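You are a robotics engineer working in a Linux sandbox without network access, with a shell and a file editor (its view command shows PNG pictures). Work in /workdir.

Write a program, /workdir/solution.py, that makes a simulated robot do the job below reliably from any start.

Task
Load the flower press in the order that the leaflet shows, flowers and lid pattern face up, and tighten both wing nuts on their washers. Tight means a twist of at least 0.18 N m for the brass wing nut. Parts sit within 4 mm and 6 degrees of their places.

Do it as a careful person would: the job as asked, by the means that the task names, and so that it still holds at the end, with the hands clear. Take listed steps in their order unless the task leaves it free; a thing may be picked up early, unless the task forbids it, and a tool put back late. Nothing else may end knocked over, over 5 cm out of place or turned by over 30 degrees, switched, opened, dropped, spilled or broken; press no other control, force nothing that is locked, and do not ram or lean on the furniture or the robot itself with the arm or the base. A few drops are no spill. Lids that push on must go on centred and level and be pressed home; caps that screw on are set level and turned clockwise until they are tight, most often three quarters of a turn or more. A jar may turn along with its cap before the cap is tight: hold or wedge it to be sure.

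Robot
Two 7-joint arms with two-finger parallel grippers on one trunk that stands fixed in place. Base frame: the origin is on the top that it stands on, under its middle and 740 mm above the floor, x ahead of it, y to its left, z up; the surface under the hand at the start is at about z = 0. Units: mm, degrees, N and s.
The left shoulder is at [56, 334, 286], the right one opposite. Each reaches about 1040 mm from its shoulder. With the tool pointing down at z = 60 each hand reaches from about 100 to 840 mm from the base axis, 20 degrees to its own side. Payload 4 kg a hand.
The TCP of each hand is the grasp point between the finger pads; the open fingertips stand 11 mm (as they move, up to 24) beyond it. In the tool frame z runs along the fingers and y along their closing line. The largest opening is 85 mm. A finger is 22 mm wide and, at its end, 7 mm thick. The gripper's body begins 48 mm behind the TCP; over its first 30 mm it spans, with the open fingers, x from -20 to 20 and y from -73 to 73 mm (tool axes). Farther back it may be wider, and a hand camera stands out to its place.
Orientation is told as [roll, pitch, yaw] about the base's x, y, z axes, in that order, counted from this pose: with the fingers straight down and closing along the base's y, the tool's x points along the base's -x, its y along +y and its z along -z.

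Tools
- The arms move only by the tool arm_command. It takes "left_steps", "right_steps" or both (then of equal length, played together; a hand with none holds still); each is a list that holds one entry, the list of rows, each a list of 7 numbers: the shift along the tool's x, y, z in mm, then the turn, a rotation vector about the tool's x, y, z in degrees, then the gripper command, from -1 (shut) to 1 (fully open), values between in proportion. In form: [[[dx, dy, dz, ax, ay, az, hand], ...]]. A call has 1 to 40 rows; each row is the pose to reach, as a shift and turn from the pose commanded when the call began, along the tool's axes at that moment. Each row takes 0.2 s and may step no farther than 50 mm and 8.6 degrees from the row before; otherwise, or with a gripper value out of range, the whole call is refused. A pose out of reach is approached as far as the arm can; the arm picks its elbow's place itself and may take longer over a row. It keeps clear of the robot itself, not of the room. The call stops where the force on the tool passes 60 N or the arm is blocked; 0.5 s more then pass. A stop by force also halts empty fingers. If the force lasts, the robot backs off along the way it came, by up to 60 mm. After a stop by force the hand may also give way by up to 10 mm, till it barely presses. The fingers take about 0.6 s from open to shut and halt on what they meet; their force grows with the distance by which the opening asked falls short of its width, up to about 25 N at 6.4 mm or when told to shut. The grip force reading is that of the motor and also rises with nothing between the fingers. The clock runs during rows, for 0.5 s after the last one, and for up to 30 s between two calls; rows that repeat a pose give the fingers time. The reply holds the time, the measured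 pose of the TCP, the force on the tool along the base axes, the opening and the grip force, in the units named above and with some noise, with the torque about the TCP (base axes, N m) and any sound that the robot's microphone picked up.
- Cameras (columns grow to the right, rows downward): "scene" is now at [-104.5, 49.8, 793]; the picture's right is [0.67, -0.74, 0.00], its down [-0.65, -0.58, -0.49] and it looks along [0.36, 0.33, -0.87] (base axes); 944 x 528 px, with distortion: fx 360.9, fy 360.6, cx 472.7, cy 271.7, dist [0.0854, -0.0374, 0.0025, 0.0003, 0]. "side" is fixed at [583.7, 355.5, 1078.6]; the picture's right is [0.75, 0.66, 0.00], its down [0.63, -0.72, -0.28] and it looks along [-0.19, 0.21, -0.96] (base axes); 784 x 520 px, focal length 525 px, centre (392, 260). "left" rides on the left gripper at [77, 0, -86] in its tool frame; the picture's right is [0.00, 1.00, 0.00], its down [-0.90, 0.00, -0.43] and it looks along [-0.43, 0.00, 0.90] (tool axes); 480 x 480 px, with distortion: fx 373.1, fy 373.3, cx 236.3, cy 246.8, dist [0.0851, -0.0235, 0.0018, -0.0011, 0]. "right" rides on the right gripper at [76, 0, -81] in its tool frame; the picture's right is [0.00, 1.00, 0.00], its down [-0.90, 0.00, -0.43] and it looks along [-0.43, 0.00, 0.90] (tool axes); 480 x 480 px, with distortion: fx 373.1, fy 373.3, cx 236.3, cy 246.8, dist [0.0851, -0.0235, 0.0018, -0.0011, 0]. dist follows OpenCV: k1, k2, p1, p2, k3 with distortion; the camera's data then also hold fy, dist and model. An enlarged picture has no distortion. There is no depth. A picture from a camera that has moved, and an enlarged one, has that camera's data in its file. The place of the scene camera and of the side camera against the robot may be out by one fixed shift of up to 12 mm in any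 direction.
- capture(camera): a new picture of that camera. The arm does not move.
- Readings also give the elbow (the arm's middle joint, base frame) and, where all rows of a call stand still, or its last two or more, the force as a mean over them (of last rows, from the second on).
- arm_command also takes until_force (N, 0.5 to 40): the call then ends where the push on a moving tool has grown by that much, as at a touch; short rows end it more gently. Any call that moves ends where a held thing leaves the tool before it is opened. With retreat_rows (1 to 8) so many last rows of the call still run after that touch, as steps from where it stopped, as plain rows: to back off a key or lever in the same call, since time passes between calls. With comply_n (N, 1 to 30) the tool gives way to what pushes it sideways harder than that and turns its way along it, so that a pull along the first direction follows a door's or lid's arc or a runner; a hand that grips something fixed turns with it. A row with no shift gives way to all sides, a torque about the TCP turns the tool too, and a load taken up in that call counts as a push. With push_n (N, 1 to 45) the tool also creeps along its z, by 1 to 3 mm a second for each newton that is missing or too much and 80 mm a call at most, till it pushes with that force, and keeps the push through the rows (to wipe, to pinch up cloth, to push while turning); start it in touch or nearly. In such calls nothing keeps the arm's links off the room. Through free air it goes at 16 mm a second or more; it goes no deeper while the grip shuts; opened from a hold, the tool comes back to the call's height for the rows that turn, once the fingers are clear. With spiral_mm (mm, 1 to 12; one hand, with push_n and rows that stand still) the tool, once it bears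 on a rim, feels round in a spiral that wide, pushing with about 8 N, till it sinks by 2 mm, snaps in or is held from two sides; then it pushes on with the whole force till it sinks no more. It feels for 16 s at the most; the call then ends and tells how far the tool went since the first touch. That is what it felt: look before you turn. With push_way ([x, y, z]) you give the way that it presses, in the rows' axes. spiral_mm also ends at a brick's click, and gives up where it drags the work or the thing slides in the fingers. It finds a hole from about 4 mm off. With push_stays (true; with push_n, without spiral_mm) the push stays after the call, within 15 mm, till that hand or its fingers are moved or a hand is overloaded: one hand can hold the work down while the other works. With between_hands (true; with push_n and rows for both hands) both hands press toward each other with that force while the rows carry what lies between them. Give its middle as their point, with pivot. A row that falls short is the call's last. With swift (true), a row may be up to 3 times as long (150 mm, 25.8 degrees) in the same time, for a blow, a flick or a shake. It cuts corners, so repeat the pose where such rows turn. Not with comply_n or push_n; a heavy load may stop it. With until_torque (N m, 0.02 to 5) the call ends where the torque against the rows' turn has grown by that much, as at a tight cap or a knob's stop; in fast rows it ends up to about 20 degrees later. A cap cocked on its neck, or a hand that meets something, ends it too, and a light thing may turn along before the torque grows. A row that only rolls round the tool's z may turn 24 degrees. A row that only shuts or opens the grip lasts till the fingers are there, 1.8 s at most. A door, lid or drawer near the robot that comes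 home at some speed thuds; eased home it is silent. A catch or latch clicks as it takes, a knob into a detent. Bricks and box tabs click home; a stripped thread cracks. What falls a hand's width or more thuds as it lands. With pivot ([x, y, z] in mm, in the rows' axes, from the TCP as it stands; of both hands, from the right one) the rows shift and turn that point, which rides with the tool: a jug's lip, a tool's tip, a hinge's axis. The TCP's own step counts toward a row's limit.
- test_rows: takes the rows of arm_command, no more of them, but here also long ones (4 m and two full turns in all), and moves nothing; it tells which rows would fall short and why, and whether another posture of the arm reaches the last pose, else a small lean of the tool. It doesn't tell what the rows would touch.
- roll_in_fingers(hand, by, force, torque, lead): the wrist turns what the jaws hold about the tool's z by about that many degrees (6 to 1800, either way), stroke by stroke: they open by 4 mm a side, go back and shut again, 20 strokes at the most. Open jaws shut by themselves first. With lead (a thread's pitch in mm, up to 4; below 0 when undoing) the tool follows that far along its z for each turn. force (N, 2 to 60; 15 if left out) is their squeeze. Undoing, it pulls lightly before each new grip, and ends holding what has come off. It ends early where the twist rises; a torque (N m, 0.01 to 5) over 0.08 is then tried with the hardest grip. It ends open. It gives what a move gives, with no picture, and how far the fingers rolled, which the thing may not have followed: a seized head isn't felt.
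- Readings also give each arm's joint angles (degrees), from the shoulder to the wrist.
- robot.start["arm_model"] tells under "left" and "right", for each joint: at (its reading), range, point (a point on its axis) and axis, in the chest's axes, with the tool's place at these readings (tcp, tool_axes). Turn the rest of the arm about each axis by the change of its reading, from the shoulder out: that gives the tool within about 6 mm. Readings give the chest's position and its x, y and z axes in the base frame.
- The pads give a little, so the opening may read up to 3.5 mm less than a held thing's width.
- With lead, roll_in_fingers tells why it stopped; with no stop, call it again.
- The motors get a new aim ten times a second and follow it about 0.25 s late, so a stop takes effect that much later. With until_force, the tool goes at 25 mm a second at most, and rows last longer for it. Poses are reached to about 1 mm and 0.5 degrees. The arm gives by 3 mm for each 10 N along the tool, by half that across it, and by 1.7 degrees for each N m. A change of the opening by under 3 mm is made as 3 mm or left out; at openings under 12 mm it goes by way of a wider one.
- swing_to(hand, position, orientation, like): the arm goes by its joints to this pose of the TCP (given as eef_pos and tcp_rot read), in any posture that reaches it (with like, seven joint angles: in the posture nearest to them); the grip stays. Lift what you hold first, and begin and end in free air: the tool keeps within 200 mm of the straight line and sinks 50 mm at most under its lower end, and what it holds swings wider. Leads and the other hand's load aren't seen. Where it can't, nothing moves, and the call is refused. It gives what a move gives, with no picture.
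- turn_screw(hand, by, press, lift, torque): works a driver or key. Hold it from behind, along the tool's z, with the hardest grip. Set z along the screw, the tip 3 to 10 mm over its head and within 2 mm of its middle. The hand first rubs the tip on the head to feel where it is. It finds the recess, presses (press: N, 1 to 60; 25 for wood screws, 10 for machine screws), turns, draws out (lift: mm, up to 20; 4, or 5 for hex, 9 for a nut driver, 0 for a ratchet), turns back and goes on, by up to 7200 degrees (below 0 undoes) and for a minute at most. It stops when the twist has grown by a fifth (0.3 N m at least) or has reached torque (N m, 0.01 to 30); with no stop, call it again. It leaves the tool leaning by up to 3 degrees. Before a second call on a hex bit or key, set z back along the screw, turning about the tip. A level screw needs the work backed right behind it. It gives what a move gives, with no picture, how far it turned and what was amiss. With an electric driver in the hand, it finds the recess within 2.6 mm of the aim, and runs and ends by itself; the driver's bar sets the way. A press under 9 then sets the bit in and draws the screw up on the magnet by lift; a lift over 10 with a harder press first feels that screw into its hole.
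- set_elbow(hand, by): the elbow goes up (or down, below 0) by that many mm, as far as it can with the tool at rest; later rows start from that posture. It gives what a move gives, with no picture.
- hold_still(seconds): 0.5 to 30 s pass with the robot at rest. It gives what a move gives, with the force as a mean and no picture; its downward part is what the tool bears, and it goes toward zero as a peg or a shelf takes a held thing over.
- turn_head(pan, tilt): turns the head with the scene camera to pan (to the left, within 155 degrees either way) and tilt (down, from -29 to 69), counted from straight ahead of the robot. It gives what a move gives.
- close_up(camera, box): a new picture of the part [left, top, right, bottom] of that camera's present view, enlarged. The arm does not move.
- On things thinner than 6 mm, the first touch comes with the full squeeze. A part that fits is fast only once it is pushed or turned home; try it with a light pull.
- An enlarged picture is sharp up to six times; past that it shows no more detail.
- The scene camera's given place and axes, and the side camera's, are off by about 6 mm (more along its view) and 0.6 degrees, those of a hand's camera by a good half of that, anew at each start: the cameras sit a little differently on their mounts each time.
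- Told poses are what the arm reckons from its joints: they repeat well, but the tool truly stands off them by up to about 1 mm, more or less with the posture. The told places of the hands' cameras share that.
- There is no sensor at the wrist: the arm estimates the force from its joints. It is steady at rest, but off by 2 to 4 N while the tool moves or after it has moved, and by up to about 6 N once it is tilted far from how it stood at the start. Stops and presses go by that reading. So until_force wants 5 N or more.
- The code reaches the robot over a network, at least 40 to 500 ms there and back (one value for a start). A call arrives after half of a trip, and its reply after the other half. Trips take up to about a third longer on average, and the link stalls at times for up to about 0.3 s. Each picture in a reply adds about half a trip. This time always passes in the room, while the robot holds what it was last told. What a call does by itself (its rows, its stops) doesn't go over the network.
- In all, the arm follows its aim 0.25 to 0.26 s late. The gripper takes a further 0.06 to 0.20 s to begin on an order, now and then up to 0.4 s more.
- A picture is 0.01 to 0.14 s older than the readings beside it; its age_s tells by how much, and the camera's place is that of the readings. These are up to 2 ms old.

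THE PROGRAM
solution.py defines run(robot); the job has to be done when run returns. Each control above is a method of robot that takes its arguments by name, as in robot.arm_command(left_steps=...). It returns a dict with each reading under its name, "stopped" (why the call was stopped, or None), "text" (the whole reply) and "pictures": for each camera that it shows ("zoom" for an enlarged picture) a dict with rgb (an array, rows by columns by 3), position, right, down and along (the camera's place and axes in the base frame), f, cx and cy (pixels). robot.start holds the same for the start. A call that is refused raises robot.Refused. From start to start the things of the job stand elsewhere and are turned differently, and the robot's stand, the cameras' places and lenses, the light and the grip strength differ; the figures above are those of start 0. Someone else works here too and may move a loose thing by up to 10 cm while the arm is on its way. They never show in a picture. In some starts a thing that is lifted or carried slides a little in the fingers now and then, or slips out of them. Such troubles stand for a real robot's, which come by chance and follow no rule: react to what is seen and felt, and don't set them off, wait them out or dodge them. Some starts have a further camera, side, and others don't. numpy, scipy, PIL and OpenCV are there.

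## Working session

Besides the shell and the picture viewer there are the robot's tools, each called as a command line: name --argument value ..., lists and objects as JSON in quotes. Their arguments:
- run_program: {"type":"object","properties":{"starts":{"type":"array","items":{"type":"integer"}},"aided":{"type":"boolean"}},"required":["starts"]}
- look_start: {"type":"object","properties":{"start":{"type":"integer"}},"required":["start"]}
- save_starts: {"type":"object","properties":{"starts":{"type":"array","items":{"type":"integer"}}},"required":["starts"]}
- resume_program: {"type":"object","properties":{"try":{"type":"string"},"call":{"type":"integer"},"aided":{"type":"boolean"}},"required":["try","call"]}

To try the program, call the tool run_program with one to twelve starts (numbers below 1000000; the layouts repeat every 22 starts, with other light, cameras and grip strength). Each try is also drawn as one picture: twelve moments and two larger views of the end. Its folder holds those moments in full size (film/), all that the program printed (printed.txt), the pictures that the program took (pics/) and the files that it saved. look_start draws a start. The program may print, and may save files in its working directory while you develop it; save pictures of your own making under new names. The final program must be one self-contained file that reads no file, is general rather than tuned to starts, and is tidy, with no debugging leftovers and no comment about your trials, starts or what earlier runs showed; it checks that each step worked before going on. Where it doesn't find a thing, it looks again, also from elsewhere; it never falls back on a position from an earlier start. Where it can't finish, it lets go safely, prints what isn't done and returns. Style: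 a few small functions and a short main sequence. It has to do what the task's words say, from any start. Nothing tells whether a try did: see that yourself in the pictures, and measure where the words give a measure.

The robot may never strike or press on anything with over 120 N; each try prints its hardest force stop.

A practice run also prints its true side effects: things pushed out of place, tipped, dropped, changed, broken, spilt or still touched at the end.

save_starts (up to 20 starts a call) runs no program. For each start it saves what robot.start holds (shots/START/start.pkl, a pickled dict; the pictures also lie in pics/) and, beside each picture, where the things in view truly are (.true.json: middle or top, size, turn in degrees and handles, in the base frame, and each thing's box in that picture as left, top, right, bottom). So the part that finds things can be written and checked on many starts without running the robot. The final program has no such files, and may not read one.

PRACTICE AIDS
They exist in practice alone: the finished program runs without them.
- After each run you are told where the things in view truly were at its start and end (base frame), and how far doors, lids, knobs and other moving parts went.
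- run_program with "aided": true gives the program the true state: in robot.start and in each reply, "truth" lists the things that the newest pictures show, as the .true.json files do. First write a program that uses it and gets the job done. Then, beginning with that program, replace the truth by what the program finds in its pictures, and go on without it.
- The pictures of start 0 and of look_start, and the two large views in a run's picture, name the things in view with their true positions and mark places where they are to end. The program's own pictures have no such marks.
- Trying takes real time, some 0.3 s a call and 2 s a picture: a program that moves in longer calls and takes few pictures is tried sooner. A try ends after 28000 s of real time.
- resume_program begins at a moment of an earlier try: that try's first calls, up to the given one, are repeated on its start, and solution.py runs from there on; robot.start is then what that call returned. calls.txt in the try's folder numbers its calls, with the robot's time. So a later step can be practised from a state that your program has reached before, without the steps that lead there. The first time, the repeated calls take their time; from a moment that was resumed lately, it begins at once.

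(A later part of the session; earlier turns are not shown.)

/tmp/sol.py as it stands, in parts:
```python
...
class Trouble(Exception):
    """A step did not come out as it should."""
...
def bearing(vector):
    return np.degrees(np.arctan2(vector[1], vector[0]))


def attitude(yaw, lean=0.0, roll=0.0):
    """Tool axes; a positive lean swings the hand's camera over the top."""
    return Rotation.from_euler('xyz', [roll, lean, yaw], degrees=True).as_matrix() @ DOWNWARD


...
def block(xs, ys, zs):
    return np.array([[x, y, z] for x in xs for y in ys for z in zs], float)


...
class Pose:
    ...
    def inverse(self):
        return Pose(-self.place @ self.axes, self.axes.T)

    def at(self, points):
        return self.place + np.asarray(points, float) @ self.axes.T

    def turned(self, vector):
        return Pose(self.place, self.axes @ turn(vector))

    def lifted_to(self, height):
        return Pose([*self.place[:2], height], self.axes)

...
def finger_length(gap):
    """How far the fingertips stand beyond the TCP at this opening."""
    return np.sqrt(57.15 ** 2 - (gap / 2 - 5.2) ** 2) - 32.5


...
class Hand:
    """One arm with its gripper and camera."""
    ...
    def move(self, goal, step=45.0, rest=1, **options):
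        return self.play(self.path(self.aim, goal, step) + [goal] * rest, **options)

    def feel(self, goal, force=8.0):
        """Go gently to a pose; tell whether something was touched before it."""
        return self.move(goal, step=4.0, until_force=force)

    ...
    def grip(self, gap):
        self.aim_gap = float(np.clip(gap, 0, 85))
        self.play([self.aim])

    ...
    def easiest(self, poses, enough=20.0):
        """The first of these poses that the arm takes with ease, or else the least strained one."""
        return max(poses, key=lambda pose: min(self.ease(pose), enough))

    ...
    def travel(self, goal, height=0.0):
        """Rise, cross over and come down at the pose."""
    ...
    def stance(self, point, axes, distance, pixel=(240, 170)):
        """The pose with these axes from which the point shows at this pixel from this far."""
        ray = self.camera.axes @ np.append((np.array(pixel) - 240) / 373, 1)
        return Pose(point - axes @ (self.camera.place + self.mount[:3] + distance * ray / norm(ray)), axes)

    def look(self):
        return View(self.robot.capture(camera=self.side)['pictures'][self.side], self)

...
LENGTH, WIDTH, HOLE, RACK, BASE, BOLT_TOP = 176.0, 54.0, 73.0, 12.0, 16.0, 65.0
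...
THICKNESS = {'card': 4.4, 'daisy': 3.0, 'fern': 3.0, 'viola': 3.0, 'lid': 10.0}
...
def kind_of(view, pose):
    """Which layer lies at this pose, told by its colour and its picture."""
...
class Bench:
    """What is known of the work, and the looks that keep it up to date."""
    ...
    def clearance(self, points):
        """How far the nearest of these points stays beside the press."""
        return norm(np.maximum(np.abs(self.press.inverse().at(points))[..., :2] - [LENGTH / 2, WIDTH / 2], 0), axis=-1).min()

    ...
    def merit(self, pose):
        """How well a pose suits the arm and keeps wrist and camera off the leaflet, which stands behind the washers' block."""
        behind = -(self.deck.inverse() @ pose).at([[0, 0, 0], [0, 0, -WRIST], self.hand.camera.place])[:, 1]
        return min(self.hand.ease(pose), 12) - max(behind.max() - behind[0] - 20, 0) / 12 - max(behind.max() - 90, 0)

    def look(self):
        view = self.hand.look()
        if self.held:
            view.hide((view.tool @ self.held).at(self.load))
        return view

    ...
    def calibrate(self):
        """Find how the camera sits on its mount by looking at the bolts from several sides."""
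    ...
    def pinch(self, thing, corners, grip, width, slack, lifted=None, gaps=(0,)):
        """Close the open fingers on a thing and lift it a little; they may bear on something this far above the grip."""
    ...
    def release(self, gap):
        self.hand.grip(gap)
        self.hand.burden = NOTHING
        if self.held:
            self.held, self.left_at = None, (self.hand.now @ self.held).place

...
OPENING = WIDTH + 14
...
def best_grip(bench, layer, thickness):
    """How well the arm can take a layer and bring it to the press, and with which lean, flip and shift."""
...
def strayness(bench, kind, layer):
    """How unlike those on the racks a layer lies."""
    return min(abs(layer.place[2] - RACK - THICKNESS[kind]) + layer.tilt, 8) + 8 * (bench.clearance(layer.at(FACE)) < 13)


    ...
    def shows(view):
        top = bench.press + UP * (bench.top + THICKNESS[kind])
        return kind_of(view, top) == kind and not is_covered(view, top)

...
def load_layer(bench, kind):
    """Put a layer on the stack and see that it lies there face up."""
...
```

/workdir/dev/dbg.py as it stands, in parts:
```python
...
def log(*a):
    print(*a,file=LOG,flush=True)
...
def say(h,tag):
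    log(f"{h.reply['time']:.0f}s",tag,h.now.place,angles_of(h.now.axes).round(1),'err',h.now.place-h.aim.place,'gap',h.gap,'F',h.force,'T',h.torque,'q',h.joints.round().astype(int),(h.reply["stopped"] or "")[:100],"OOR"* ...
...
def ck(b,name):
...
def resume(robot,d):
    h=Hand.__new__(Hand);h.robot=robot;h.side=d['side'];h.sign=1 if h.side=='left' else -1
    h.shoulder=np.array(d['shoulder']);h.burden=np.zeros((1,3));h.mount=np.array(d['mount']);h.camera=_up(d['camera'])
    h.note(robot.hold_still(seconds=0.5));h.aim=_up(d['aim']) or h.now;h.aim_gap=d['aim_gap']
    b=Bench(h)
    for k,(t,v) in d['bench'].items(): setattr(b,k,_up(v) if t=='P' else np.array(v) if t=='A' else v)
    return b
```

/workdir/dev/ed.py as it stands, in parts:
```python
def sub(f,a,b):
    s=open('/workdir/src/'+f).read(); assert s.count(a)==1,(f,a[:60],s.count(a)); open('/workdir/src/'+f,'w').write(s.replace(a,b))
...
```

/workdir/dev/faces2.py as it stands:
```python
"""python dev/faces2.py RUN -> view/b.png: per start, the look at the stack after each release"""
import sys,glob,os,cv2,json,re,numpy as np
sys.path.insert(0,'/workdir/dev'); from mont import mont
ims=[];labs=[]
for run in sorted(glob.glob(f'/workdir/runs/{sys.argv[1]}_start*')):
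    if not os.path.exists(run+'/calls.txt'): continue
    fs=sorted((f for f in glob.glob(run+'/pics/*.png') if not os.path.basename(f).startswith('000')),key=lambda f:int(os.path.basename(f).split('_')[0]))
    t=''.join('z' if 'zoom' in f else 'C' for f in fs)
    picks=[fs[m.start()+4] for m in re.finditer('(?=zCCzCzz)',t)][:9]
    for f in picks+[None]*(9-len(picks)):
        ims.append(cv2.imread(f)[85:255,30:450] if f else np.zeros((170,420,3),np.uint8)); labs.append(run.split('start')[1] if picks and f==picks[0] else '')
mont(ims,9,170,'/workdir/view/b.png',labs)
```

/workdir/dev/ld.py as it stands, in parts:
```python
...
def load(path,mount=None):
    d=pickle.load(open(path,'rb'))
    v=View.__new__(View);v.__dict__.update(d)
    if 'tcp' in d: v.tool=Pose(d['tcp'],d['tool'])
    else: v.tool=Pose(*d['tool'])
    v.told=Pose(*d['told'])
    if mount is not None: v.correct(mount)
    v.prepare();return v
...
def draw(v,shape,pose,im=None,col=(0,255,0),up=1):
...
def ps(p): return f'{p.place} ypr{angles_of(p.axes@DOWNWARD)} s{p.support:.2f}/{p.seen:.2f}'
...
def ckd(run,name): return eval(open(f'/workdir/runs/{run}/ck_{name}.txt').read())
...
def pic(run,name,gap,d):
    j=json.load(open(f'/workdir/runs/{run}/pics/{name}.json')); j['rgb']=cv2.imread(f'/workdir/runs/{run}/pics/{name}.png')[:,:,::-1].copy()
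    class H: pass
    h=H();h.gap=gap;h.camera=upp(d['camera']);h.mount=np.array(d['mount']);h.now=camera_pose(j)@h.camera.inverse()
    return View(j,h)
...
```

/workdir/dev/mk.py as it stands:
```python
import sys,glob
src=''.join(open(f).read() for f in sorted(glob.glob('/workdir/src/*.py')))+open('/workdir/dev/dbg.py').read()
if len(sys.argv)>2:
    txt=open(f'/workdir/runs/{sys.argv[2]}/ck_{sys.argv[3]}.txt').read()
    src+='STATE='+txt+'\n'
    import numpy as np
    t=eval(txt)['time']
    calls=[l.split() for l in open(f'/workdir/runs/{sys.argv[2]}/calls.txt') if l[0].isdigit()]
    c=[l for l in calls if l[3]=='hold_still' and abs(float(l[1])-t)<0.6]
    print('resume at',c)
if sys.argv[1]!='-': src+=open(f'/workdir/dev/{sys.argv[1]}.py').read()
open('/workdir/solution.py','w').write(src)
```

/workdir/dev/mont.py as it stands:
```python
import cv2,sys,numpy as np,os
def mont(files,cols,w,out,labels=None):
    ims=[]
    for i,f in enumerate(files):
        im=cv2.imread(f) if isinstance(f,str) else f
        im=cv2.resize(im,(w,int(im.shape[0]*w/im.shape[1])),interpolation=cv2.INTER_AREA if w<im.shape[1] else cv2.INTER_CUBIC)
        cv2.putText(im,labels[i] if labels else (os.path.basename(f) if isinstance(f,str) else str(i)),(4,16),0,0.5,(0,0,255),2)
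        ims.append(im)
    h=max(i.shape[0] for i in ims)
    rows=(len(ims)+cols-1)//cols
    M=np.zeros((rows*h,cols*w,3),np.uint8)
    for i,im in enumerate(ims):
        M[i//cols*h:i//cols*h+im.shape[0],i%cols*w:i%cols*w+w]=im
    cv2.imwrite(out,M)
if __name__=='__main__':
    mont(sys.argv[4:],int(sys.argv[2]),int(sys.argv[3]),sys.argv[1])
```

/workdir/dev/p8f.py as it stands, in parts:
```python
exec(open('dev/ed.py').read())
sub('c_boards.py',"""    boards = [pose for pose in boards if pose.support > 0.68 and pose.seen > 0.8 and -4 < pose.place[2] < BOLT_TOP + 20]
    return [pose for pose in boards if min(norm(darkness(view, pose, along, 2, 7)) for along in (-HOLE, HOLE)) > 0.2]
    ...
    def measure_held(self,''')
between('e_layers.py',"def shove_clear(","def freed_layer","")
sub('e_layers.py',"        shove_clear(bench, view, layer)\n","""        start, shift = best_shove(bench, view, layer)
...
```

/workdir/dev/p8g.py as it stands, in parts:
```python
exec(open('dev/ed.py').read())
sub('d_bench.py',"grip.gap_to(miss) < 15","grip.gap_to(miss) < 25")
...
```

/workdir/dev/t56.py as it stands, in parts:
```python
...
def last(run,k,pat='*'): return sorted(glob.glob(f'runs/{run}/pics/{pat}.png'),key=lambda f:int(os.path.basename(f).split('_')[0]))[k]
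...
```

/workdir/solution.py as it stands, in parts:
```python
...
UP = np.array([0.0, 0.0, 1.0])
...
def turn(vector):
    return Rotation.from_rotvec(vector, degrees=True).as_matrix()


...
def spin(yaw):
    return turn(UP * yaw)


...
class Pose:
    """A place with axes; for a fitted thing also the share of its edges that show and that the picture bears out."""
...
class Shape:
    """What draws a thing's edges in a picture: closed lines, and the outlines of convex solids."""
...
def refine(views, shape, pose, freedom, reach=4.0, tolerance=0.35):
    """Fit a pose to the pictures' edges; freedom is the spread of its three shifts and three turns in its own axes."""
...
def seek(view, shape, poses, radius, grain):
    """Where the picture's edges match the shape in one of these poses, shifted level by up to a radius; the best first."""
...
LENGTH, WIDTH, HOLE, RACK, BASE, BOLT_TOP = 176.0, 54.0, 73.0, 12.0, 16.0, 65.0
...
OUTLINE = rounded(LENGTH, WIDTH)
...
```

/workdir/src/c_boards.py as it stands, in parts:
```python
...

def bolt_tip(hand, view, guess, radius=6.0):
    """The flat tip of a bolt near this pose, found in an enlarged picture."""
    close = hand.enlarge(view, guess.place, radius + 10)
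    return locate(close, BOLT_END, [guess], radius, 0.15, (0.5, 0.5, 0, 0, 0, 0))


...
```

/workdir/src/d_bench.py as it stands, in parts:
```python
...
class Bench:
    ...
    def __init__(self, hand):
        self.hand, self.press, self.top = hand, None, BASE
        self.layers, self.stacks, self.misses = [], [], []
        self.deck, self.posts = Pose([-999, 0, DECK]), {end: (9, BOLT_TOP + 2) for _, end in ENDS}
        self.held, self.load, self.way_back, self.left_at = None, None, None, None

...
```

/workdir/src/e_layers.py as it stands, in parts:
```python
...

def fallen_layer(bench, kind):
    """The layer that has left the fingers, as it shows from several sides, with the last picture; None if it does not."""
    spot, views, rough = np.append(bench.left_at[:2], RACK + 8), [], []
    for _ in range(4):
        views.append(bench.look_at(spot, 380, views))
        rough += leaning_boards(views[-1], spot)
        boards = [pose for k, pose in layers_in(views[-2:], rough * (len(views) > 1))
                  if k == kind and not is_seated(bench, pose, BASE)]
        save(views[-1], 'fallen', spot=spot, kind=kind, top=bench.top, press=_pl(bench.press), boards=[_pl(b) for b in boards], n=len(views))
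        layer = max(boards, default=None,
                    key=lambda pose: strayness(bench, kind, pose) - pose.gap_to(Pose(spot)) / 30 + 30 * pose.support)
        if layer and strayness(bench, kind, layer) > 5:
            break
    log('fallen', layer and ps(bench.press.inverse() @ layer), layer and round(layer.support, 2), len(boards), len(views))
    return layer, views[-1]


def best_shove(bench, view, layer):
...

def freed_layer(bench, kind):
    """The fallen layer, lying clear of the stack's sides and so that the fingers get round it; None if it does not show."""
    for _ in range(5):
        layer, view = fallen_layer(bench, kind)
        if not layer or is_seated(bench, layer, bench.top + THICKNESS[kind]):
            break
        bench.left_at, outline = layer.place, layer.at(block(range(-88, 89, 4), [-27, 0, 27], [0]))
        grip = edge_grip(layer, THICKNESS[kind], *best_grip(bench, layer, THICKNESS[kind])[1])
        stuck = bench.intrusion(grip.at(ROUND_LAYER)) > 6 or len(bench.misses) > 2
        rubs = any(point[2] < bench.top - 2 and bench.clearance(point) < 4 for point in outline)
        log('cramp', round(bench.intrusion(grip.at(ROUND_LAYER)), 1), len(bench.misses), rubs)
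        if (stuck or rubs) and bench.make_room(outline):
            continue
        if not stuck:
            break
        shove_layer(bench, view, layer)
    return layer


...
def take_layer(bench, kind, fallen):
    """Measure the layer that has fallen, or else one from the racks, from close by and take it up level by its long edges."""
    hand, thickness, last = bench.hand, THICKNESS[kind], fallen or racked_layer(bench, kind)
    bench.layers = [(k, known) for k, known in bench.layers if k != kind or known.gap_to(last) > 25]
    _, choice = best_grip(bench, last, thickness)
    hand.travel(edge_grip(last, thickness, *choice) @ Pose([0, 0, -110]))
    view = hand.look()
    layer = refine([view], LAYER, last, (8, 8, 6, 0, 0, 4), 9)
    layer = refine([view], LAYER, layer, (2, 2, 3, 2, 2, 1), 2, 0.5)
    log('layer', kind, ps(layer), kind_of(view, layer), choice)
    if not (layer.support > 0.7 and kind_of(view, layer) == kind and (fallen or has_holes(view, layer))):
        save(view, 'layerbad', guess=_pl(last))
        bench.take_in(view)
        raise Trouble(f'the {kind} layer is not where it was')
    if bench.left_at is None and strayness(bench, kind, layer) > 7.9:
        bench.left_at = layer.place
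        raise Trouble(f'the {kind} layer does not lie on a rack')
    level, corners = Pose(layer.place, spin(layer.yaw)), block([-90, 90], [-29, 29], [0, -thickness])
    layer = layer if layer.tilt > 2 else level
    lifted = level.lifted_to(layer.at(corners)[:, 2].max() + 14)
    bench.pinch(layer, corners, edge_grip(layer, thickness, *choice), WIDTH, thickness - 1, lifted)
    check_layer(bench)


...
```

```bash
cd /workdir; for r in runs/04[34]_start* runs/032_start*; do grep -n -A14 "TROUBLE.*slipped" $r/log.txt | grep -E "TROUBLE|fallen|DONE" | cut -c1-150 | sed "s|^|$(basename $r) |"; done; echo; for r in runs/042_start*; do grep -E "^fallen" $r/log.txt | cut -c1-90 | sed "s|^|$(basename $r) |"; done | head -70
```

```text
043_start22 81:TROUBLE the part has slipped out of the fingers 201.8 stopped in row 10 (left hand): the held thing left the tool; the commanded pose is now the me
043_start22 83-fallen [ 9.33 31.81 26.75] ypr[-94.45 -15.84   5.2 ] s0.00/0.00 0.79 2 2
043_start22 141:TROUBLE the part has slipped out of the fingers 368.1 stopped in row 5 (left hand): the held thing left the tool; the commanded pose is now the me
043_start22 143-fallen [ 1.27  0.44 38.35] ypr[ 0.02 -0.67  1.6 ] s0.00/0.00 0.97 1 2
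043_start22 146-DONE load layer 6 (viola) 400.6
043_start25 91:TROUBLE the part has slipped out of the fingers 188.0 stopped in row 4 (left hand): the held thing left the tool; the commanded pose is now the mea
043_start25 93-fallen [225.93  91.68  12.95] ypr[179.36   0.98  -3.49] s0.00/0.00 0.84 1 4
043_start26 89:TROUBLE the part has slipped out of the fingers 256.1 stopped in row 12 (left hand): the held thing left the tool; the commanded pose is now the me
043_start26 91-fallen [-23.46 -10.03  32.1 ] ypr[-105.75    0.11   -3.06] s0.00/0.00 0.74 1 2
043_start28 68:TROUBLE the part has slipped out of the fingers 181.2 stopped in row 3 (left hand): the held thing left the tool; the commanded pose is now the mea
043_start28 70-fallen [ 0.44  0.09 27.69] ypr[-0.06 -0.03 -0.38] s0.00/0.00 0.97 1 2
043_start28 73-DONE load layer 3 (card) 211.2
043_start29 28:TROUBLE the part has slipped out of the fingers 58.3 stopped in row 7 (left hand): the held thing left the tool; the commanded pose is now the meas
043_start29 123:TROUBLE the part has slipped out of the fingers 357.3 stopped in row 9 (left hand): the held thing left the tool; the commanded pose is now the me
043_start29 125-fallen [-5.47 28.74 29.1 ] ypr[-97.79 -16.98   4.77] s0.00/0.00 0.84 2 2
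043_start29 160:TROUBLE the part has slipped out of the fingers 513.5 stopped in row 3 (left hand): the held thing left the tool; the commanded pose is now the me
043_start29 162-fallen [-0.04 -2.22 39.15] ypr[-0.02 -0.74  2.19] s0.00/0.00 0.89 1 2
043_start29 165-DONE load layer 6 (viola) 544.6
043_start29 173-TROUBLE the press is not where it was 566.4 None
043_start31 28:TROUBLE the part has slipped out of the fingers 68.1 stopped in row 11 (right hand): the held thing left the tool; the commanded pose is now the me
043_start31 30-fallen [109.85  78.06  17.77] ypr[-16.3   -5.66  10.73] s0.00/0.00 0.96 1 2
043_start31 50:TROUBLE the part has slipped out of the fingers 166.0 stopped in row 13 (right hand): the held thing left the tool; the commanded pose is now the m
043_start31 52-fallen [57.11 83.56  2.56] ypr[-36.27  -0.38  -0.41] s0.00/0.00 1.0 1 2
043_start31 60-fallen [ 86.87 111.56   2.  ] ypr[-29.24  -0.59  -0.34] s0.00/0.00 1.0 1 2
043_start31 95:TROUBLE the part has slipped out of the fingers 331.4 stopped in row 16 (right hand): the held thing left the tool; the commanded pose is now the m
043_start31 97-fallen [29.63 93.3  22.13] ypr[111.05   2.96  -0.05] s0.00/0.00 0.92 1 2
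043_start31 183:TROUBLE the part has slipped out of the fingers 561.7 stopped in row 5 (right hand): the held thing left the tool; the commanded pose is now the m
043_start31 185-fallen [ 0.39 -1.56 38.45] ypr[-0.07 -0.13  1.07] s0.00/0.00 0.95 1 2
043_start31 188-DONE load layer 6 (viola) 595.5
043_start32 64:TROUBLE the part has slipped out of the fingers 168.8 stopped in row 11 (left hand): the held thing left the tool; the commanded pose is now the me
043_start32 66-fallen [-53.27 -45.48  23.74] ypr[-104.88   12.26   -3.26] s0.00/0.00 0.94 1 2
043_start32 336:TROUBLE the part has slipped out of the fingers 1025.0 stopped in row 8 (left hand): the held thing left the tool; the commanded pose is now the m
044_start125 51:TROUBLE the part has slipped out of the fingers 135.9 stopped in row 11 (right hand): the held thing left the tool; the commanded pose is now the m
044_start125 53-fallen [-1.12  0.8  25.79] ypr[-153.69    0.41    0.71] s0.00/0.00 0.86 1 2
044_start42 30:TROUBLE the part has slipped out of the fingers 48.7 stopped in row 10 (left hand): the held thing left the tool; the commanded pose is now the mea
044_start42 32-fallen [14.53 39.86 13.04] ypr[-89.26  -7.73   2.35] s0.00/0.00 0.78 2 2
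044_start43 45:TROUBLE the part has slipped out of the fingers 62.4 stopped in row 14 (left hand): the held thing left the tool; the commanded pose is now the mea
044_start43 47-fallen [ 0.69 34.56 20.85] ypr[90.38  9.51 -2.34] s0.00/0.00 0.85 1 2
044_start43 115:TROUBLE the part has slipped out of the fingers 242.2 stopped in row 3 (left hand): the held thing left the tool; the commanded pose is now the me
044_start43 117-fallen [ 1.89  0.02 30.83] ypr[-0.23 -0.15  2.13] s0.00/0.00 0.95 1 2
044_start43 120-DONE load layer 4 (fern) 270.0

042_start10 fallen [ 7.9  32.88 21.01] ypr[-86.78   0.76  -0.61] s0.00/0.00 0.95 1 2
042_start10 fallen [-0.17 17.41 22.91] ypr[-126.6     0.31    0.73] s0.00/0.00 1.0 1 2
042_start10 fallen [-122.89 -134.37   19.75] ypr[-140.87    0.12    0.86] s0.00/0.00 0.96 1 4
042_start10 fallen [-149.01  -94.39   14.79] ypr[-146.21   -6.86   -3.16] s0.00/0.00 0.99 1 2
042_start10 fallen [-199.37  -94.6    15.37] ypr[-146.04   -6.94   -4.1 ] s0.00/0.00 0.99 1 2
042_start10 fallen [148.46 -48.85  28.09] ypr[-54.57   4.26  -4.89] s0.00/0.00 0.89 2 2
042_start10 fallen [137.09 -92.5   12.34] ypr[-92.64   3.73   8.3 ] s0.00/0.00 1.0 1 2
042_start10 fallen [108.9   88.89  24.54] ypr[-144.82   -9.85   10.07] s0.00/0.00 0.91 1 2
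042_start10 fallen None None 0 4
042_start10 fallen None None 0 4
042_start10 fallen None None 0 4
042_start10 fallen None None 0 4
042_start10 fallen None None 0 4
042_start10 fallen None None 0 4
042_start10 fallen None None 0 4
042_start14 fallen [ 1.11 15.32 17.9 ] ypr[135.51  -0.82   0.47] s0.00/0.00 0.96 1 2
042_start14 fallen [ 1.6  19.97 23.19] ypr[127.71  -0.42   0.32] s0.00/0.00 0.99 1 2
042_start14 fallen [-95.01  75.51  21.7 ] ypr[157.63   6.16  -1.99] s0.00/0.00 0.96 2 2
042_start14 fallen [25.23 37.99 27.27] ypr[100.72  14.33   1.16] s0.00/0.00 1.0 1 2
042_start14 fallen [56.25 78.28 23.18] ypr[137.49   8.7   12.05] s0.00/0.00 0.93 1 2
042_start14 fallen [55.48 77.73 22.67] ypr[137.63   8.65  11.77] s0.00/0.00 0.92 1 2
042_start14 fallen [-74.92  58.38  31.13] ypr[125.98  10.94   7.29] s0.00/0.00 0.99 2 2
042_start14 fallen [ 2.65 22.5  42.12] ypr[121.07  -0.42   0.61] s0.00/0.00 0.93 2 2
042_start14 fallen [145.91  -3.21  22.43] ypr[115.08  -0.06  -0.21] s0.00/0.00 1.0 1 4
042_start3 fallen [143.94  18.36  17.05] ypr[146.37   2.21   5.56] s0.00/0.00 0.89 3 2
042_start3 fallen [ 3.63 24.57 23.12] ypr[118.18  -0.2    0.4 ] s0.00/0.00 0.99 1 2
042_start3 fallen [ 1.41 -1.39 27.1 ] ypr[26.15 -0.25  0.38] s0.00/0.00 0.96 1 2
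042_start3 fallen [181.01  76.92  12.59] ypr[163.48  -0.06  -3.26] s0.00/0.00 0.77 1 2
042_start3 fallen [-0.36 14.73 35.46] ypr[140.38   0.09   0.77] s0.00/0.00 0.89 1 2
042_start3 fallen [-180.97  145.23   13.74] ypr[153.96  -6.12   2.07] s0.00/0.00 1.0 1 2
042_start3 fallen [ 2.01 23.24 41.84] ypr[122.64  -0.25   0.96] s0.00/0.00 0.92 1 2
042_start3 fallen [ -0.42 -15.55  52.65] ypr[52.3  -0.07  0.21] s0.00/0.00 0.99 1 2
042_start4 fallen [-0.42 27.26 20.89] ypr[-96.4    0.9    0.36] s0.00/0.00 0.86 1 2
042_start4 fallen [16.18 -3.02 14.46] ypr[-0.59 -0.93 -4.67] s0.00/0.00 0.67 2 2
042_start4 fallen [64.06 24.27 19.3 ] ypr[-94.89   0.13   1.18] s0.00/0.00 0.8 2 2
042_start4 fallen [63.87 22.65 19.73] ypr[-94.44   0.08   0.04] s0.00/0.00 0.87 3 2
042_start4 fallen [63.23 23.28 19.74] ypr[-93.94  -1.45  -0.12] s0.00/0.00 0.89 3 2
042_start4 fallen [63.11 23.89 19.33] ypr[-94.44  -1.52  -0.01] s0.00/0.00 0.88 3 2
042_start4 fallen [34.82 16.19 20.62] ypr[-73.54   0.88  -0.45] s0.00/0.00 0.87 3 2
042_start4 fallen [33.56 15.51 20.76] ypr[-73.44   1.12  -0.6 ] s0.00/0.00 0.89 2 2
042_start4 fallen [33.52 15.62 19.22] ypr[-73.23  -0.03  -0.37] s0.00/0.00 0.89 2 2
042_start6 fallen [ -3.34 -40.43  37.12] ypr[  0.25   0.77 -59.75] s0.00/0.00 0.73 2 2
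042_start6 fallen [  1.26 -18.42  38.5 ] ypr[ 0.02 -0.1  70.96] s0.00/0.00 0.76 1 2
042_start6 fallen [ -1.71 -14.37  38.89] ypr[ 0.1  -0.37 62.64] s0.00/0.00 0.74 1 2
042_start6 fallen [ 4.13 12.76 37.73] ypr[ -0.03   0.09 -58.1 ] s0.00/0.00 0.74 1 3
042_start6 fallen [ 46.77 112.38  23.93] ypr[-16.25   0.46  78.59] s0.00/0.00 0.8 3 2
042_start6 fallen [ 82.71 202.26  21.32] ypr[167.    -6.46  63.24] s0.00/0.00 0.73 2 2
042_start6 fallen [ 91.75 235.01  23.12] ypr[-15.25   1.8  -65.28] s0.00/0.00 0.72 1 2
042_start6 fallen [101.2  254.16  24.04] ypr[-15.45   1.7  -66.7 ] s0.00/0.00 0.7 2 2
042_start6 fallen [190.55 345.79  27.89] ypr[162.08   3.77  62.91] s0.00/0.00 0.74 1 2
042_start6 fallen [189.52 331.1   10.53] ypr[-14.48   5.34 -72.92] s0.00/0.00 0.75 2 3
042_start6 fallen [258.02 389.1   38.27] ypr[160.46   8.37  66.62] s0.00/0.00 0.79 1 3
042_start6 fallen [260.67 406.27  26.14] ypr[-16.5   -0.69 -60.74] s0.00/0.00 0.76 4 2
042_start6 fallen [333.84 384.35  49.74] ypr[163.84   0.21  68.39] s0.00/0.00 0.83 1 2
042_start6 fallen [285.16 394.39  64.39] ypr[-13.85   6.   -62.05] s0.00/0.00 0.77 4 2
042_start6 fallen [203.69 437.75  28.09] ypr[-15.35   2.18 -61.67] s0.00/0.00 0.8 3 2
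042_start6 fallen [210.61 481.34  28.97] ypr[162.06   5.69  64.39] s0.00/0.00 0.8 4 3
042_start6 fallen [264.89 486.39  34.88] ypr[-15.1   2.9  37.7] s0.00/0.00 0.8 5 2
042_start6 fallen [228.61 507.34  26.45] ypr[163.94  -0.31  66.49] s0.00/0.00 0.77 4 2
042_start6 fallen [200.44 497.13  30.37] ypr[-16.61  -1.26 -65.42] s0.00/0.00 0.78 4 2
042_start6 fallen [178.57 490.81  31.24] ypr[-14.89   4.02 -64.54] s0.00/0.00 0.81 2 2
042_start6 fallen [120.27 433.54  64.3 ] ypr[-16.08   0.44 -79.42] s0.00/0.00 0.82 2 2
042_start6 fallen [ 79.98 400.26  29.97] ypr[-15.59   1.87 -75.48] s0.00/0.00 0.73 1 2
042_start9 fallen [134.48  82.81  17.87] ypr[-4.18 -3.56 10.82] s0.00/0.00 0.91 1 2
042_start9 fallen [-2.42 21.62 22.51] ypr[112.45  -0.28  -0.92] s0.00/0.00 0.97 1 2
042_start9 fallen [-1.5  21.63 22.42] ypr[113.68  -0.11  -0.79] s0.00/0.00 0.98 1 2
042_start9 fallen [ 94.34 236.85  16.02] ypr[35.44  0.11  0.82] s0.00/0.00 0.95 1 4
042_start9 fallen [-2.02 44.65 23.75] ypr[89.98 14.1  -2.36] s0.00/0.00 0.77 1 2
042_start9 fallen [-44.07   5.27  34.03] ypr[103.62  -0.08  -0.28] s0.00/0.00 0.89 1 2
042_start9 fallen [107.34  44.29  14.2 ] ypr[-30.33   0.22 -24.18] s0.00/0.00 0.94 1 2
```

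```bash
cd /workdir && cat > dev/x15.py <<'E'
def run(robot):
    side = 'left' if robot.start['pictures']['scene']['along'][1] > 0 else 'right'
    bench = Bench(Hand(robot, side))
    bench.calibrate(); ck(bench,'cal')
E
python dev/mk.py x15; for s in 62 63 65 66; do echo $s; cat runs/051_start$s/printed.txt; done
```

```text
62
Trying again: the part has slipped out of the fingers.
Trying again: the arm does not get there.
Trying again: the arm does not get there.
Trying again: the arm does not get there.
Trying again: the arm does not get there.
Trying again: the arm does not get there.
Trying again: the arm does not get there.
Trying again: the arm does not get there.
Trying again: the arm does not get there.
Not done: load layer 3 (card); load layer 4 (fern); load layer 5 (card); load layer 6 (viola); load layer 7 (card); load layer 8 (lid); fit the first washer; fit the second washer; set on the first wing nut; tighten the first wing nut; set on the second wing nut; tighten the second wing nut
63
Trying again: the part has slipped out of the fingers.
Trying again: the part has slipped out of the fingers.
A wing nut is tight at 0.37 N m.
Trying again: the part has slipped out of the fingers.
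A wing nut is tight at 0.46 N m.
The press is loaded and both wing nuts are tight.
65
Trying again: the part has slipped out of the fingers.
A wing nut is tight at 0.37 N m.
A wing nut is tight at 0.41 N m.
The press is loaded and both wing nuts are tight.
66
Trying again: the part has slipped out of the fingers.
A wing nut is tight at 0.37 N m.
Trying again: the part has slipped out of the fingers.
A wing nut is tight at 0.36 N m.
The press is loaded and both wing nuts are tight.
```

run_program --starts '[62]'

```text
start 62: the program ran to its end; ended at 50 s after 35 calls; force stops 0; side effects: none; picture: runs/052_start62/film.png
truly, at the start (base frame, mm): flower press base middle [420.0, 508.0, 33.0], turned 180.0 degrees; corrugated card layer middle [633.0, 672.0, 14.0], turned -175.0 degrees; blue daisy blotter middle [215.0, 493.0, 14.0], turned 179.0 degrees; corrugated card layer middle [216.0, 576.0, 14.0], turned 179.0 degrees; cream fern blotter middle [639.0, 590.0, 14.0], turned -175.0 degrees; corrugated card layer middle [646.0, 507.0, 14.0], turned -175.0 degrees; pink viola blotter middle [218.0, 659.0, 14.0], turned 179.0 degrees; corrugated card layer middle [213.0, 410.0, 14.0], turned 179.0 degrees; wooden press lid middle [653.0, 424.0, 17.0], turned -175.0 degrees; steel washer middle [454.0, 379.0, 16.0], turned 178.0 degrees; steel washer middle [404.0, 381.0, 16.0], turned 178.0 degrees; brass wing nut middle [473.0, 447.0, 6.0], turned 149.0 degrees; brass wing nut middle [471.0, 595.0, 6.0], turned -68.0 degrees; flower press leaflet middle [457.0, 209.0, 133.0], turned 173.0 degrees; white tray middle [580.0, -35.0, 12.0], turned 0.0 degrees; ribbed drying rack middle [643.0, 548.0, 6.0], turned -175.0 degrees
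truly, at the end (base frame, mm): flower press base middle [420.0, 508.0, 33.0], turned 180.0 degrees; corrugated card layer middle [633.0, 672.0, 14.0], turned -175.0 degrees; blue daisy blotter middle [215.0, 493.0, 14.0], turned 179.0 degrees; corrugated card layer middle [216.0, 576.0, 14.0], turned 179.0 degrees; cream fern blotter middle [639.0, 590.0, 14.0], turned -175.0 degrees; corrugated card layer middle [646.0, 507.0, 14.0], turned -175.0 degrees; pink viola blotter middle [218.0, 659.0, 14.0], turned 179.0 degrees; corrugated card layer middle [213.0, 410.0, 14.0], turned 179.0 degrees; wooden press lid middle [653.0, 424.0, 17.0], turned -175.0 degrees; steel washer middle [454.0, 379.0, 16.0], turned 178.0 degrees; steel washer middle [404.0, 381.0, 16.0], turned 178.0 degrees; brass wing nut middle [473.0, 447.0, 6.0], turned 149.0 degrees; brass wing nut middle [471.0, 595.0, 6.0], turned -68.0 degrees; hardware block middle [429.0, 380.0, 8.0], turned 178.0 degrees; ribbed drying rack middle [215.0, 535.0, 6.0], turned 179.0 degrees; ribbed drying rack middle [643.0, 548.0, 6.0], turned -175.0 degrees
```

```bash
cd /workdir && cp old/final_run051.py solution.py && cat runs/052_start62/ck_cal.txt | cut -c1-900; ls runs/04[234]_start*/*fallen.pkl | wc -l; cat > dev/t80.py <<'E'
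exec(open('/workdir/dev/ld.py').read())
d=ckd('052_start62','cal')
views=[pic('051_start62',n+'_left',68,d) for n in ('148','150','153','156')]
def slab(t): return Shape([OUTLINE+UP*t/2,OUTLINE-UP*t/2][:0],[np.vstack([OUTLINE+UP*t/2,OUTLINE-UP*t/2])],pitch=2.0)
def standing(views,spot,top,t):
    shape=slab(t); rough=[]
    for view in views:
        for base in (0,top):
            for first in range(0,180,60):
                poses=[Pose([*spot[:2],base+WIDTH/2],spin(yaw)@turn([roll,0,0])) for yaw in range(first,first+60,4) for roll in (72,90,108)]
                rough+=seek(view,shape,poses,110,2.0)[:2]
    rough=sorted(rough,key=lambda p:-p.support)[:16]
    fits=[refine(views,shape,p,(8,4,8,12,4,2),7,1.2) for p in rough]
    fits=[refine(views,shape,p,(3,2,3,5,2,1),2.5,0.7) for p in fits]
    return sorted(fits,key=lambda p:-p.support)
if __name__=='__main__':
    for n in (2,3,4):
        t0=time.time(); fits=standing(views[:n],np.array([420,507,20.]),23.4,4.4); print(n,time.time()-t0)
        for f in fits[:6]: print('  ',ps(f),[round(refine([v],slab(4.4),f,(.01,0,0,0,0,0),1,0.7).support,2) for v in views[:n]])
    mont([draw(v,slab(4.4),fits[0],up=2) for v in views],2,800,'/workdir/view/a.png')
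E
python dev/t80.py
```

```text
{'side': 'left', 'shoulder': [57.9, 334.79999999999995, 285.8], 'mount': [-0.9094967002997596, -4.608964736234175, 1.8857040271605587, -0.23084882759314218, 0.04014482980280888, 0.11737831764213959], 'camera': [[76.79999999999995, 0.6000000000000227, -87.30000000000001], [[0.0009707253591549683, -0.9024956106653845, -0.43069795729953453], [0.9999995229664671, 0.0009227804784407642, 0.0003202234009900551], [0.00010843945327446147, -0.4306980626911423, 0.9024960759111263]]], 'aim': [[423.64013861846996, 508.7914627532467, 116.44591627628029], [[-0.9999798124851667, -0.0063541027793816976, 0.0], [-0.0063541027793816976, 0.9999798124851667, 0.0], [0.0, 0.0, -1.0]]], 'aim_gap': 85.0, 'time': 49.8, 'bench': {'press': ('P', [[419.94407855257174, 508.1884006797711, 0.0], [[0.9999925715705055, -0.0038544524653813606, 0.0], [0.0038544524653813606, 0.9999925715705055, 0.0], [0.0, 0.0, 1.00000000000
266
2 7.274507522583008
   [419.25 517.78  49.76] ypr[ 0.17 -0.04 89.91] s0.96/1.00 [np.float64(0.97), np.float64(0.96)]
   [419.25 517.78  49.76] ypr[ 0.17 -0.04 89.91] s0.96/1.00 [np.float64(0.97), np.float64(0.96)]
   [419.25 517.78  49.76] ypr[-179.83    0.04   90.09] s0.96/1.00 [np.float64(0.97), np.float64(0.96)]
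   [413.8  473.71  27.01] ypr[ 0.11 -0.58 84.41] s0.77/1.00 [np.float64(0.92), np.float64(0.65)]
   [415.07 525.59  31.32] ypr[ 0.03 -0.19 91.09] s0.73/1.00 [np.float64(0.9), np.float64(0.6)]
   [415.07 525.59  31.33] ypr[ 0.03 -0.18 91.09] s0.73/1.00 [np.float64(0.9), np.float64(0.6)]
3 9.812030553817749
   [419.22 518.29  48.86] ypr[ 0.19 -0.01 89.78] s0.93/1.00 [np.float64(0.91), np.float64(0.95), np.float64(0.92)]
   [419.22 518.29  48.87] ypr[ 0.19 -0.02 89.79] s0.93/1.00 [np.float64(0.92), np.float64(0.95), np.float64(0.92)]
   [419.22 518.31  48.85] ypr[ 0.2   0.   89.78] s0.93/1.00 [np.float64(0.9), np.float64(0.95), np.float64(0.93)]
   [413.   521.54  40.24] ypr[ 0.18 -0.13 95.1 ] s0.65/1.00 [np.float64(0.52), np.float64(0.5), np.float64(0.94)]
   [417.39 521.56  40.28] ypr[ 0.2  -0.01 95.11] s0.65/1.00 [np.float64(0.54), np.float64(0.48), np.float64(0.95)]
   [431.45 467.55  40.65] ypr[  0.3    0.19 110.17] s0.60/1.00 [np.float64(0.49), np.float64(0.85), np.float64(0.49)]
4 13.393690586090088
   [419.1  518.06  49.35] ypr[ 0.14 -0.04 89.99] s0.86/1.00 [np.float64(0.95), np.float64(0.94), np.float64(0.62), np.float64(0.95)]
   [419.11 518.06  49.35] ypr[ 0.14 -0.04 89.99] s0.86/1.00 [np.float64(0.95), np.float64(0.94), np.float64(0.62), np.float64(0.94)]
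   [419.11 518.06  49.35] ypr[ 0.14 -0.04 89.99] s0.86/1.00 [np.float64(0.95), np.float64(0.94), np.float64(0.62), np.float64(0.94)]
   [417.35 521.27  39.67] ypr[ 0.23  0.05 93.54] s0.70/1.00 [np.float64(0.47), np.float64(0.81), np.float64(0.94), np.float64(0.57)]
   [415.59 527.67  24.96] ypr[ 0.22  0.11 87.31] s0.57/1.00 [np.float64(0.61), np.float64(0.65), np.float64(0.11), np.float64(0.9)]
   [418.36 475.76  25.09] ypr[ 0.16 -0.71 90.85] s0.53/1.00 [np.float64(0.76), np.float64(0.53), np.float64(0.6), np.float64(0.27)]
```

```bash
cd /workdir && cat > dev/t81.py <<'E'
exec(open('/workdir/dev/t80.py').read().split("if __name__")[0])
sets=[]
for r in sorted(glob.glob('/workdir/runs/04[0-4]_start*')+glob.glob('/workdir/runs/039_start*')):
    fs=sorted(glob.glob(r+'/v*fallen.pkl')); c=0
    for k,f in enumerate(fs):
        e=pickle.load(open(f,'rb'))
        if e.get('n')==4 and c<4: sets.append(fs[k-3:k+1]); c+=1
def job(fs):
    vs=[load(f) for f in fs]; v=vs[-1]; t=THICKNESS[v.kind]
    fits=standing(vs,v.spot,v.top,t); f=fits[0]; press=upp(v.press)
    return f"{fs[-1][14:]} {v.kind} top {v.top:.0f} {ps(press.inverse()@f)[:-11]} s{f.support:.2f}/{f.seen:.2f} {[float(round(refine([u],slab(t),f,(.01,0,0,0,0,0),1,0.7).support,2)) for u in vs]}"
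from multiprocessing import Pool
print(len(sets))
with Pool(8) as p:
    for o in p.imap(job,sets): print(o)
E
OMP_NUM_THREADS=1 python dev/t81.py
```

```text
16
042_start10/v009_fallen.pkl card top 23 [-19.74 -41.25  44.16] ypr[ -0.09  -0.07 118.31] s0.56/0.88 [0.49, 0.81, 0.45, 0.45]
042_start10/v024_fallen.pkl lid top 43 [ 0.59 -8.74 22.94] ypr[ -0.03   0.2  123.42] s0.69/1.00 [0.51, 0.48, 0.84, 0.91]
042_start10/v028_fallen.pkl lid top 43 [ 6.12 40.58 29.37] ypr[ 0.13  0.04 92.88] s0.70/0.98 [0.56, 0.68, 0.8, 0.79]
042_start10/v032_fallen.pkl lid top 43 [ 0.65 -8.58 22.9 ] ypr[  0.02  -0.03 125.15] s0.57/1.00 [0.47, 0.48, 0.81, 0.52]
042_start14/v020_fallen.pkl lid top 43 [  6.85 -88.    30.07] ypr[-1.11 -0.08 63.82] s0.63/1.00 [0.6, 0.74, 0.51, 0.67]
042_start9/v010_fallen.pkl card top 23 [  1.37 256.45  30.82] ypr[ 27.09   0.41 105.9 ] s0.64/1.00 [0.49, 0.82, 0.49, 0.77]
043_start25/v005_fallen.pkl fern top 28 [262.    83.85  45.05] ypr[89.65  0.16 71.4 ] s0.56/1.00 [0.48, 0.72, 0.37, 0.69]
043_start25/v010_fallen.pkl card top 38 [-201.94   66.66    5.62] ypr[86.05 -0.55 88.51] s0.76/0.90 [0.86, 0.73, 0.67, 0.83]
043_start26/v004_fallen.pkl daisy top 20 [212.88  67.22  41.24] ypr[-176.61    0.09   99.87] s0.54/1.00 [0.48, 0.74, 0.48, 0.45]
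043_start26/v014_fallen.pkl viola top 35 [173.11 -50.79  42.87] ypr[-86.61  -0.42  90.24] s0.70/0.91 [0.82, 0.79, 0.58, 0.56]
043_start27/v004_fallen.pkl card top 16 [153.06 232.13  23.77] ypr[-0.08  0.79 73.97] s0.56/1.00 [0.31, 0.76, 0.4, 0.79]
043_start28/v006_fallen.pkl card top 31 [-182.96  126.99   41.83] ypr[-21.41   0.09  94.52] s0.47/1.00 [0.75, 0.75, 0.32, 0.06]
043_start29/v007_fallen.pkl card top 16 [ 20.25  26.95 -25.66] ypr[-0.03 -0.94 83.99] s0.56/1.00 [0.34, 0.58, 0.51, 0.81]
043_start29/v022_fallen.pkl card top 38 [129.03 288.2   -0.95] ypr[-41.67  -0.19 106.32] s0.58/0.97 [0.82, 0.86, 0.0, 0.59]
043_start29/v028_fallen.pkl card top 38 [ 61.16 204.07  50.78] ypr[-41.57  -0.22 101.32] s0.61/0.85 [0.63, 0.49, 0.86, 0.44]
043_start29/v034_fallen.pkl card top 38 [ 68.04 201.44  11.18] ypr[-41.46   4.42  92.11] s0.62/0.85 [0.72, 0.37, 0.84, 0.45]
```

```bash
cd /workdir && cat > /tmp/e1.py <<'E'
exec(open('dev/ed.py').read())
sub('c_boards','''def bolt_tip(hand, view, guess, radius=6.0):''','''def board_on_edge(views, point, top, thickness):
    """The middle of a board that stands on a long edge round a point, no higher than on the stack; None if there is none."""
    slab, rough = Shape([], [np.vstack([OUTLINE + UP * thickness * way / 2 for way in (-1, 1)])], pitch=2.0), []
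    for ground, first in ((ground, first) for ground in (0, top) for first in (0, 60, 120)):
        poses = [Pose([*point[:2], ground + WIDTH / 2], spin(yaw) @ turn([roll, 0, 0]))
                 for yaw in range(first, first + 60, 4) for roll in (72, 90, 108)]
        rough += [pose for view in views for pose in seek(view, slab, poses, 110, 2.0)[:2]]
    rough = sorted(rough, key=lambda pose: -pose.support)[:16]
    boards = [refine(views, slab, refine(views, slab, pose, (8, 4, 8, 12, 4, 2), 7, 1.2), (3, 2, 3, 5, 2, 1), 2.5, 0.7)
              for pose in rough]
    log('edge?', [ps(pose) for pose in sorted(boards, key=lambda pose: -pose.support)[:1]])
    boards = [pose for pose in boards if pose.support > 0.77 and -3 < pose.at(OUTLINE)[:, 2].min() < top + 6]
    return max(boards, key=lambda pose: pose.support, default=None)


def bolt_tip(hand, view, guess, radius=6.0):''')
sub('d_bench','''self.held, self.load, self.way_back, self.left_at = None, None, None, None''','''self.held, self.load, self.way_back, self.left_at, self.slot = None, None, None, None, None''')
sub('e_layers','''def fallen_layer(bench, kind):''','''def face_of(bench, kind, middle):
    """That side of a standing layer which is to lie uppermost, as a look from before it shows."""
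    hand = bench.hand
    for face in (middle.turned([roll, 0, 0]) @ Pose(UP * THICKNESS[kind] / 2) for roll in (0, 180)):
        axes = [attitude(bearing(-face.axes[:, 2]) + yaw, lean) for lean in (-20, -10, 0) for yaw in (0, 20, -20)]
        hand.travel(hand.easiest((hand.stance(face.place, way, 280) for way in axes), 8))
        view = hand.look()
        log('face', ps(face), kind_of(view, face))
        if kind_of(view, face) == kind:
            return face
    raise Trouble(f'the face of the {kind} layer does not show')


def fallen_layer(bench, kind):''')
sub('e_layers','''        if layer and strayness(bench, kind, layer) > 5:
            break
''','''        if layer and strayness(bench, kind, layer) > 5:
            break
    else:
        middle = board_on_edge(views, spot, bench.top, THICKNESS[kind])
        layer = face_of(bench, kind, middle) if middle else layer
''')
sub('e_layers','''def freed_layer(bench, kind):''','''def lay_down(bench, layer, thickness):
    """Take a steep layer by the faces of its upper edge, and let it tip over face up at its place on the rack."""
    hand, layer = bench.hand, layer.turned(UP * 180 * (layer.axes[2, 1] < 0))
    edge = Pose([0, WIDTH / 2 - 15, -thickness / 2], turn([-90, 0, 0]))
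    holds = [edge @ Pose(0 * UP, attitude(flip, lean)) @ Pose([0, 0, -finger_length(thickness)])
             for lean in (0, 15, -15, 30, -30) for flip in (0, 180)]
    slopes = [bench.slot.turned(UP * flip) @ Pose([0, -WIDTH / 2, 2], turn([roll, 0, 0])) @ Pose([0, WIDTH / 2, thickness])
              for roll in (50, 65) for flip in (0, 180)]
    hold, slope = max(((hold, slope) for hold in holds for slope in slopes),
                      key=lambda pair: min(bench.merit(layer @ pair[0]), bench.merit(pair[1] @ pair[0]), 8))
    log('lay down', ps(layer), bench.merit(layer @ hold), bench.merit(slope @ hold))
    hand.grip(thickness + 20)
    hand.travel(layer @ hold @ Pose([0, 0, -40]))
    bench.pinch(layer, block([-90, 90], [-29, 29], [0, -thickness]), layer @ hold, thickness, 5)
    hand.travel(slope @ hold + UP * 20)
    hand.feel(slope @ hold)
    say(hand, 'on slope')
    bench.release(thickness + 24)
    hand.move(hand.aim @ Pose([0, 0, -50]), step=10)
    hand.grip(OPENING)


def freed_layer(bench, kind):''')
sub('e_layers','''        bench.left_at, outline = layer.place,''','''        if layer.tilt > (70 if bench.clearance(layer.place) else 45):
            lay_down(bench, layer, THICKNESS[kind])
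            continue
        bench.left_at, outline = layer.place,''')
sub('e_layers','''    _, choice = best_grip(bench, last, thickness)
''','''    bench.slot = bench.slot if fallen else Pose(last.place, spin(last.yaw)).lifted_to(RACK)
    _, choice = best_grip(bench, last, thickness)
''')
E
cat dev/ed.py; python /tmp/e1.py; python - <<'E'
d=eval(open('/workdir/runs/052_start62/ck_cal.txt').read())
import numpy as np
c,s=np.cos(np.radians(5)),np.sin(np.radians(5))
d['aim']=None; d['aim_gap']=20.0
d['bench']['top']=('V',23.4); d['bench']['left_at']=('A',[420,507,70]); d['bench']['slot']=('P',[[633,672,12],[[c,-s,0],[s,c,0],[0,0,1]]])
open('/workdir/dev/x16.py','w').write('STATE='+repr(d).replace('np.float64','float')+'''
def run(robot):
    b=resume(robot,STATE)
    load_layer(b,'card'); log('DONE',b.hand.reply['time'])
''')
E
python dev/mk.py x16; grep -n "" runs/051_start62/calls.txt | sed -n 117,122p
```

```text
def sub(f,a,b):
    s=open('/workdir/src/'+f).read(); assert s.count(a)==1,(f,a[:60],s.count(a)); open('/workdir/src/'+f,'w').write(s.replace(a,b))
def between(f,a,b,new):
    "replace from the start of a up to (not including) b"
    s=open('/workdir/src/'+f).read(); assert s.count(a)==1,(f,a,s.count(a)); i=s.index(a); j=s.index(b,i+len(a)) if b else len(s)
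    open('/workdir/src/'+f,'w').write(s[:i]+new+s[j:])
117:117 192.4 s capture
118:118 192.8 s close_up
119:119 193.3 s close_up
120:120 194.8 s arm_command
121:121 197.2 s arm_command
122:122 197.4 s captureTraceback (most recent call last):
  File "/tmp/e1.py", line 2, in <module>
    sub('c_boards','''def bolt_tip(hand, view, guess, radius=6.0):''','''def board_on_edge(views, point, top, thickness):
    ~~~^^^^^^^^^^^^^^^^^^^^^^^^^^^^^^^^^^^^^^^^^^^^^^^^^^^^^^^^^^^^^^^^^^^^^^^^^^^^^^^^^^^^^^^^^^^^^^^^^^^^^^^^^^^^^^^^^^
        """The middle of a board that stands on a long edge round a point, no higher than on the stack; None if there is none."""
        ^^^^^^^^^^^^^^^^^^^^^^^^^^^^^^^^^^^^^^^^^^^^^^^^^^^^^^^^^^^^^^^^^^^^^^^^^^^^^^^^^^^^^^^^^^^^^^^^^^^^^^^^^^^^^^^^^^^^^^^^^
    ...<12 lines>...
    
    
    def bolt_tip(hand, view, guess, radius=6.0):''')
    ^^^^^^^^^^^^^^^^^^^^^^^^^^^^^^^^^^^^^^^^^^^^^^^^
  File "<string>", line 2, in sub
FileNotFoundError: [Errno 2] No such file or directory: '/workdir/src/c_boards'
```

```bash
cd /workdir && sed -i -E "s/sub\('([a-z]_[a-z]+)',/sub('\1.py',/" /tmp/e1.py && python /tmp/e1.py && python dev/mk.py x16 && python -c "import ast;ast.parse(open('solution.py').read())"
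```

```text
(no output)
```

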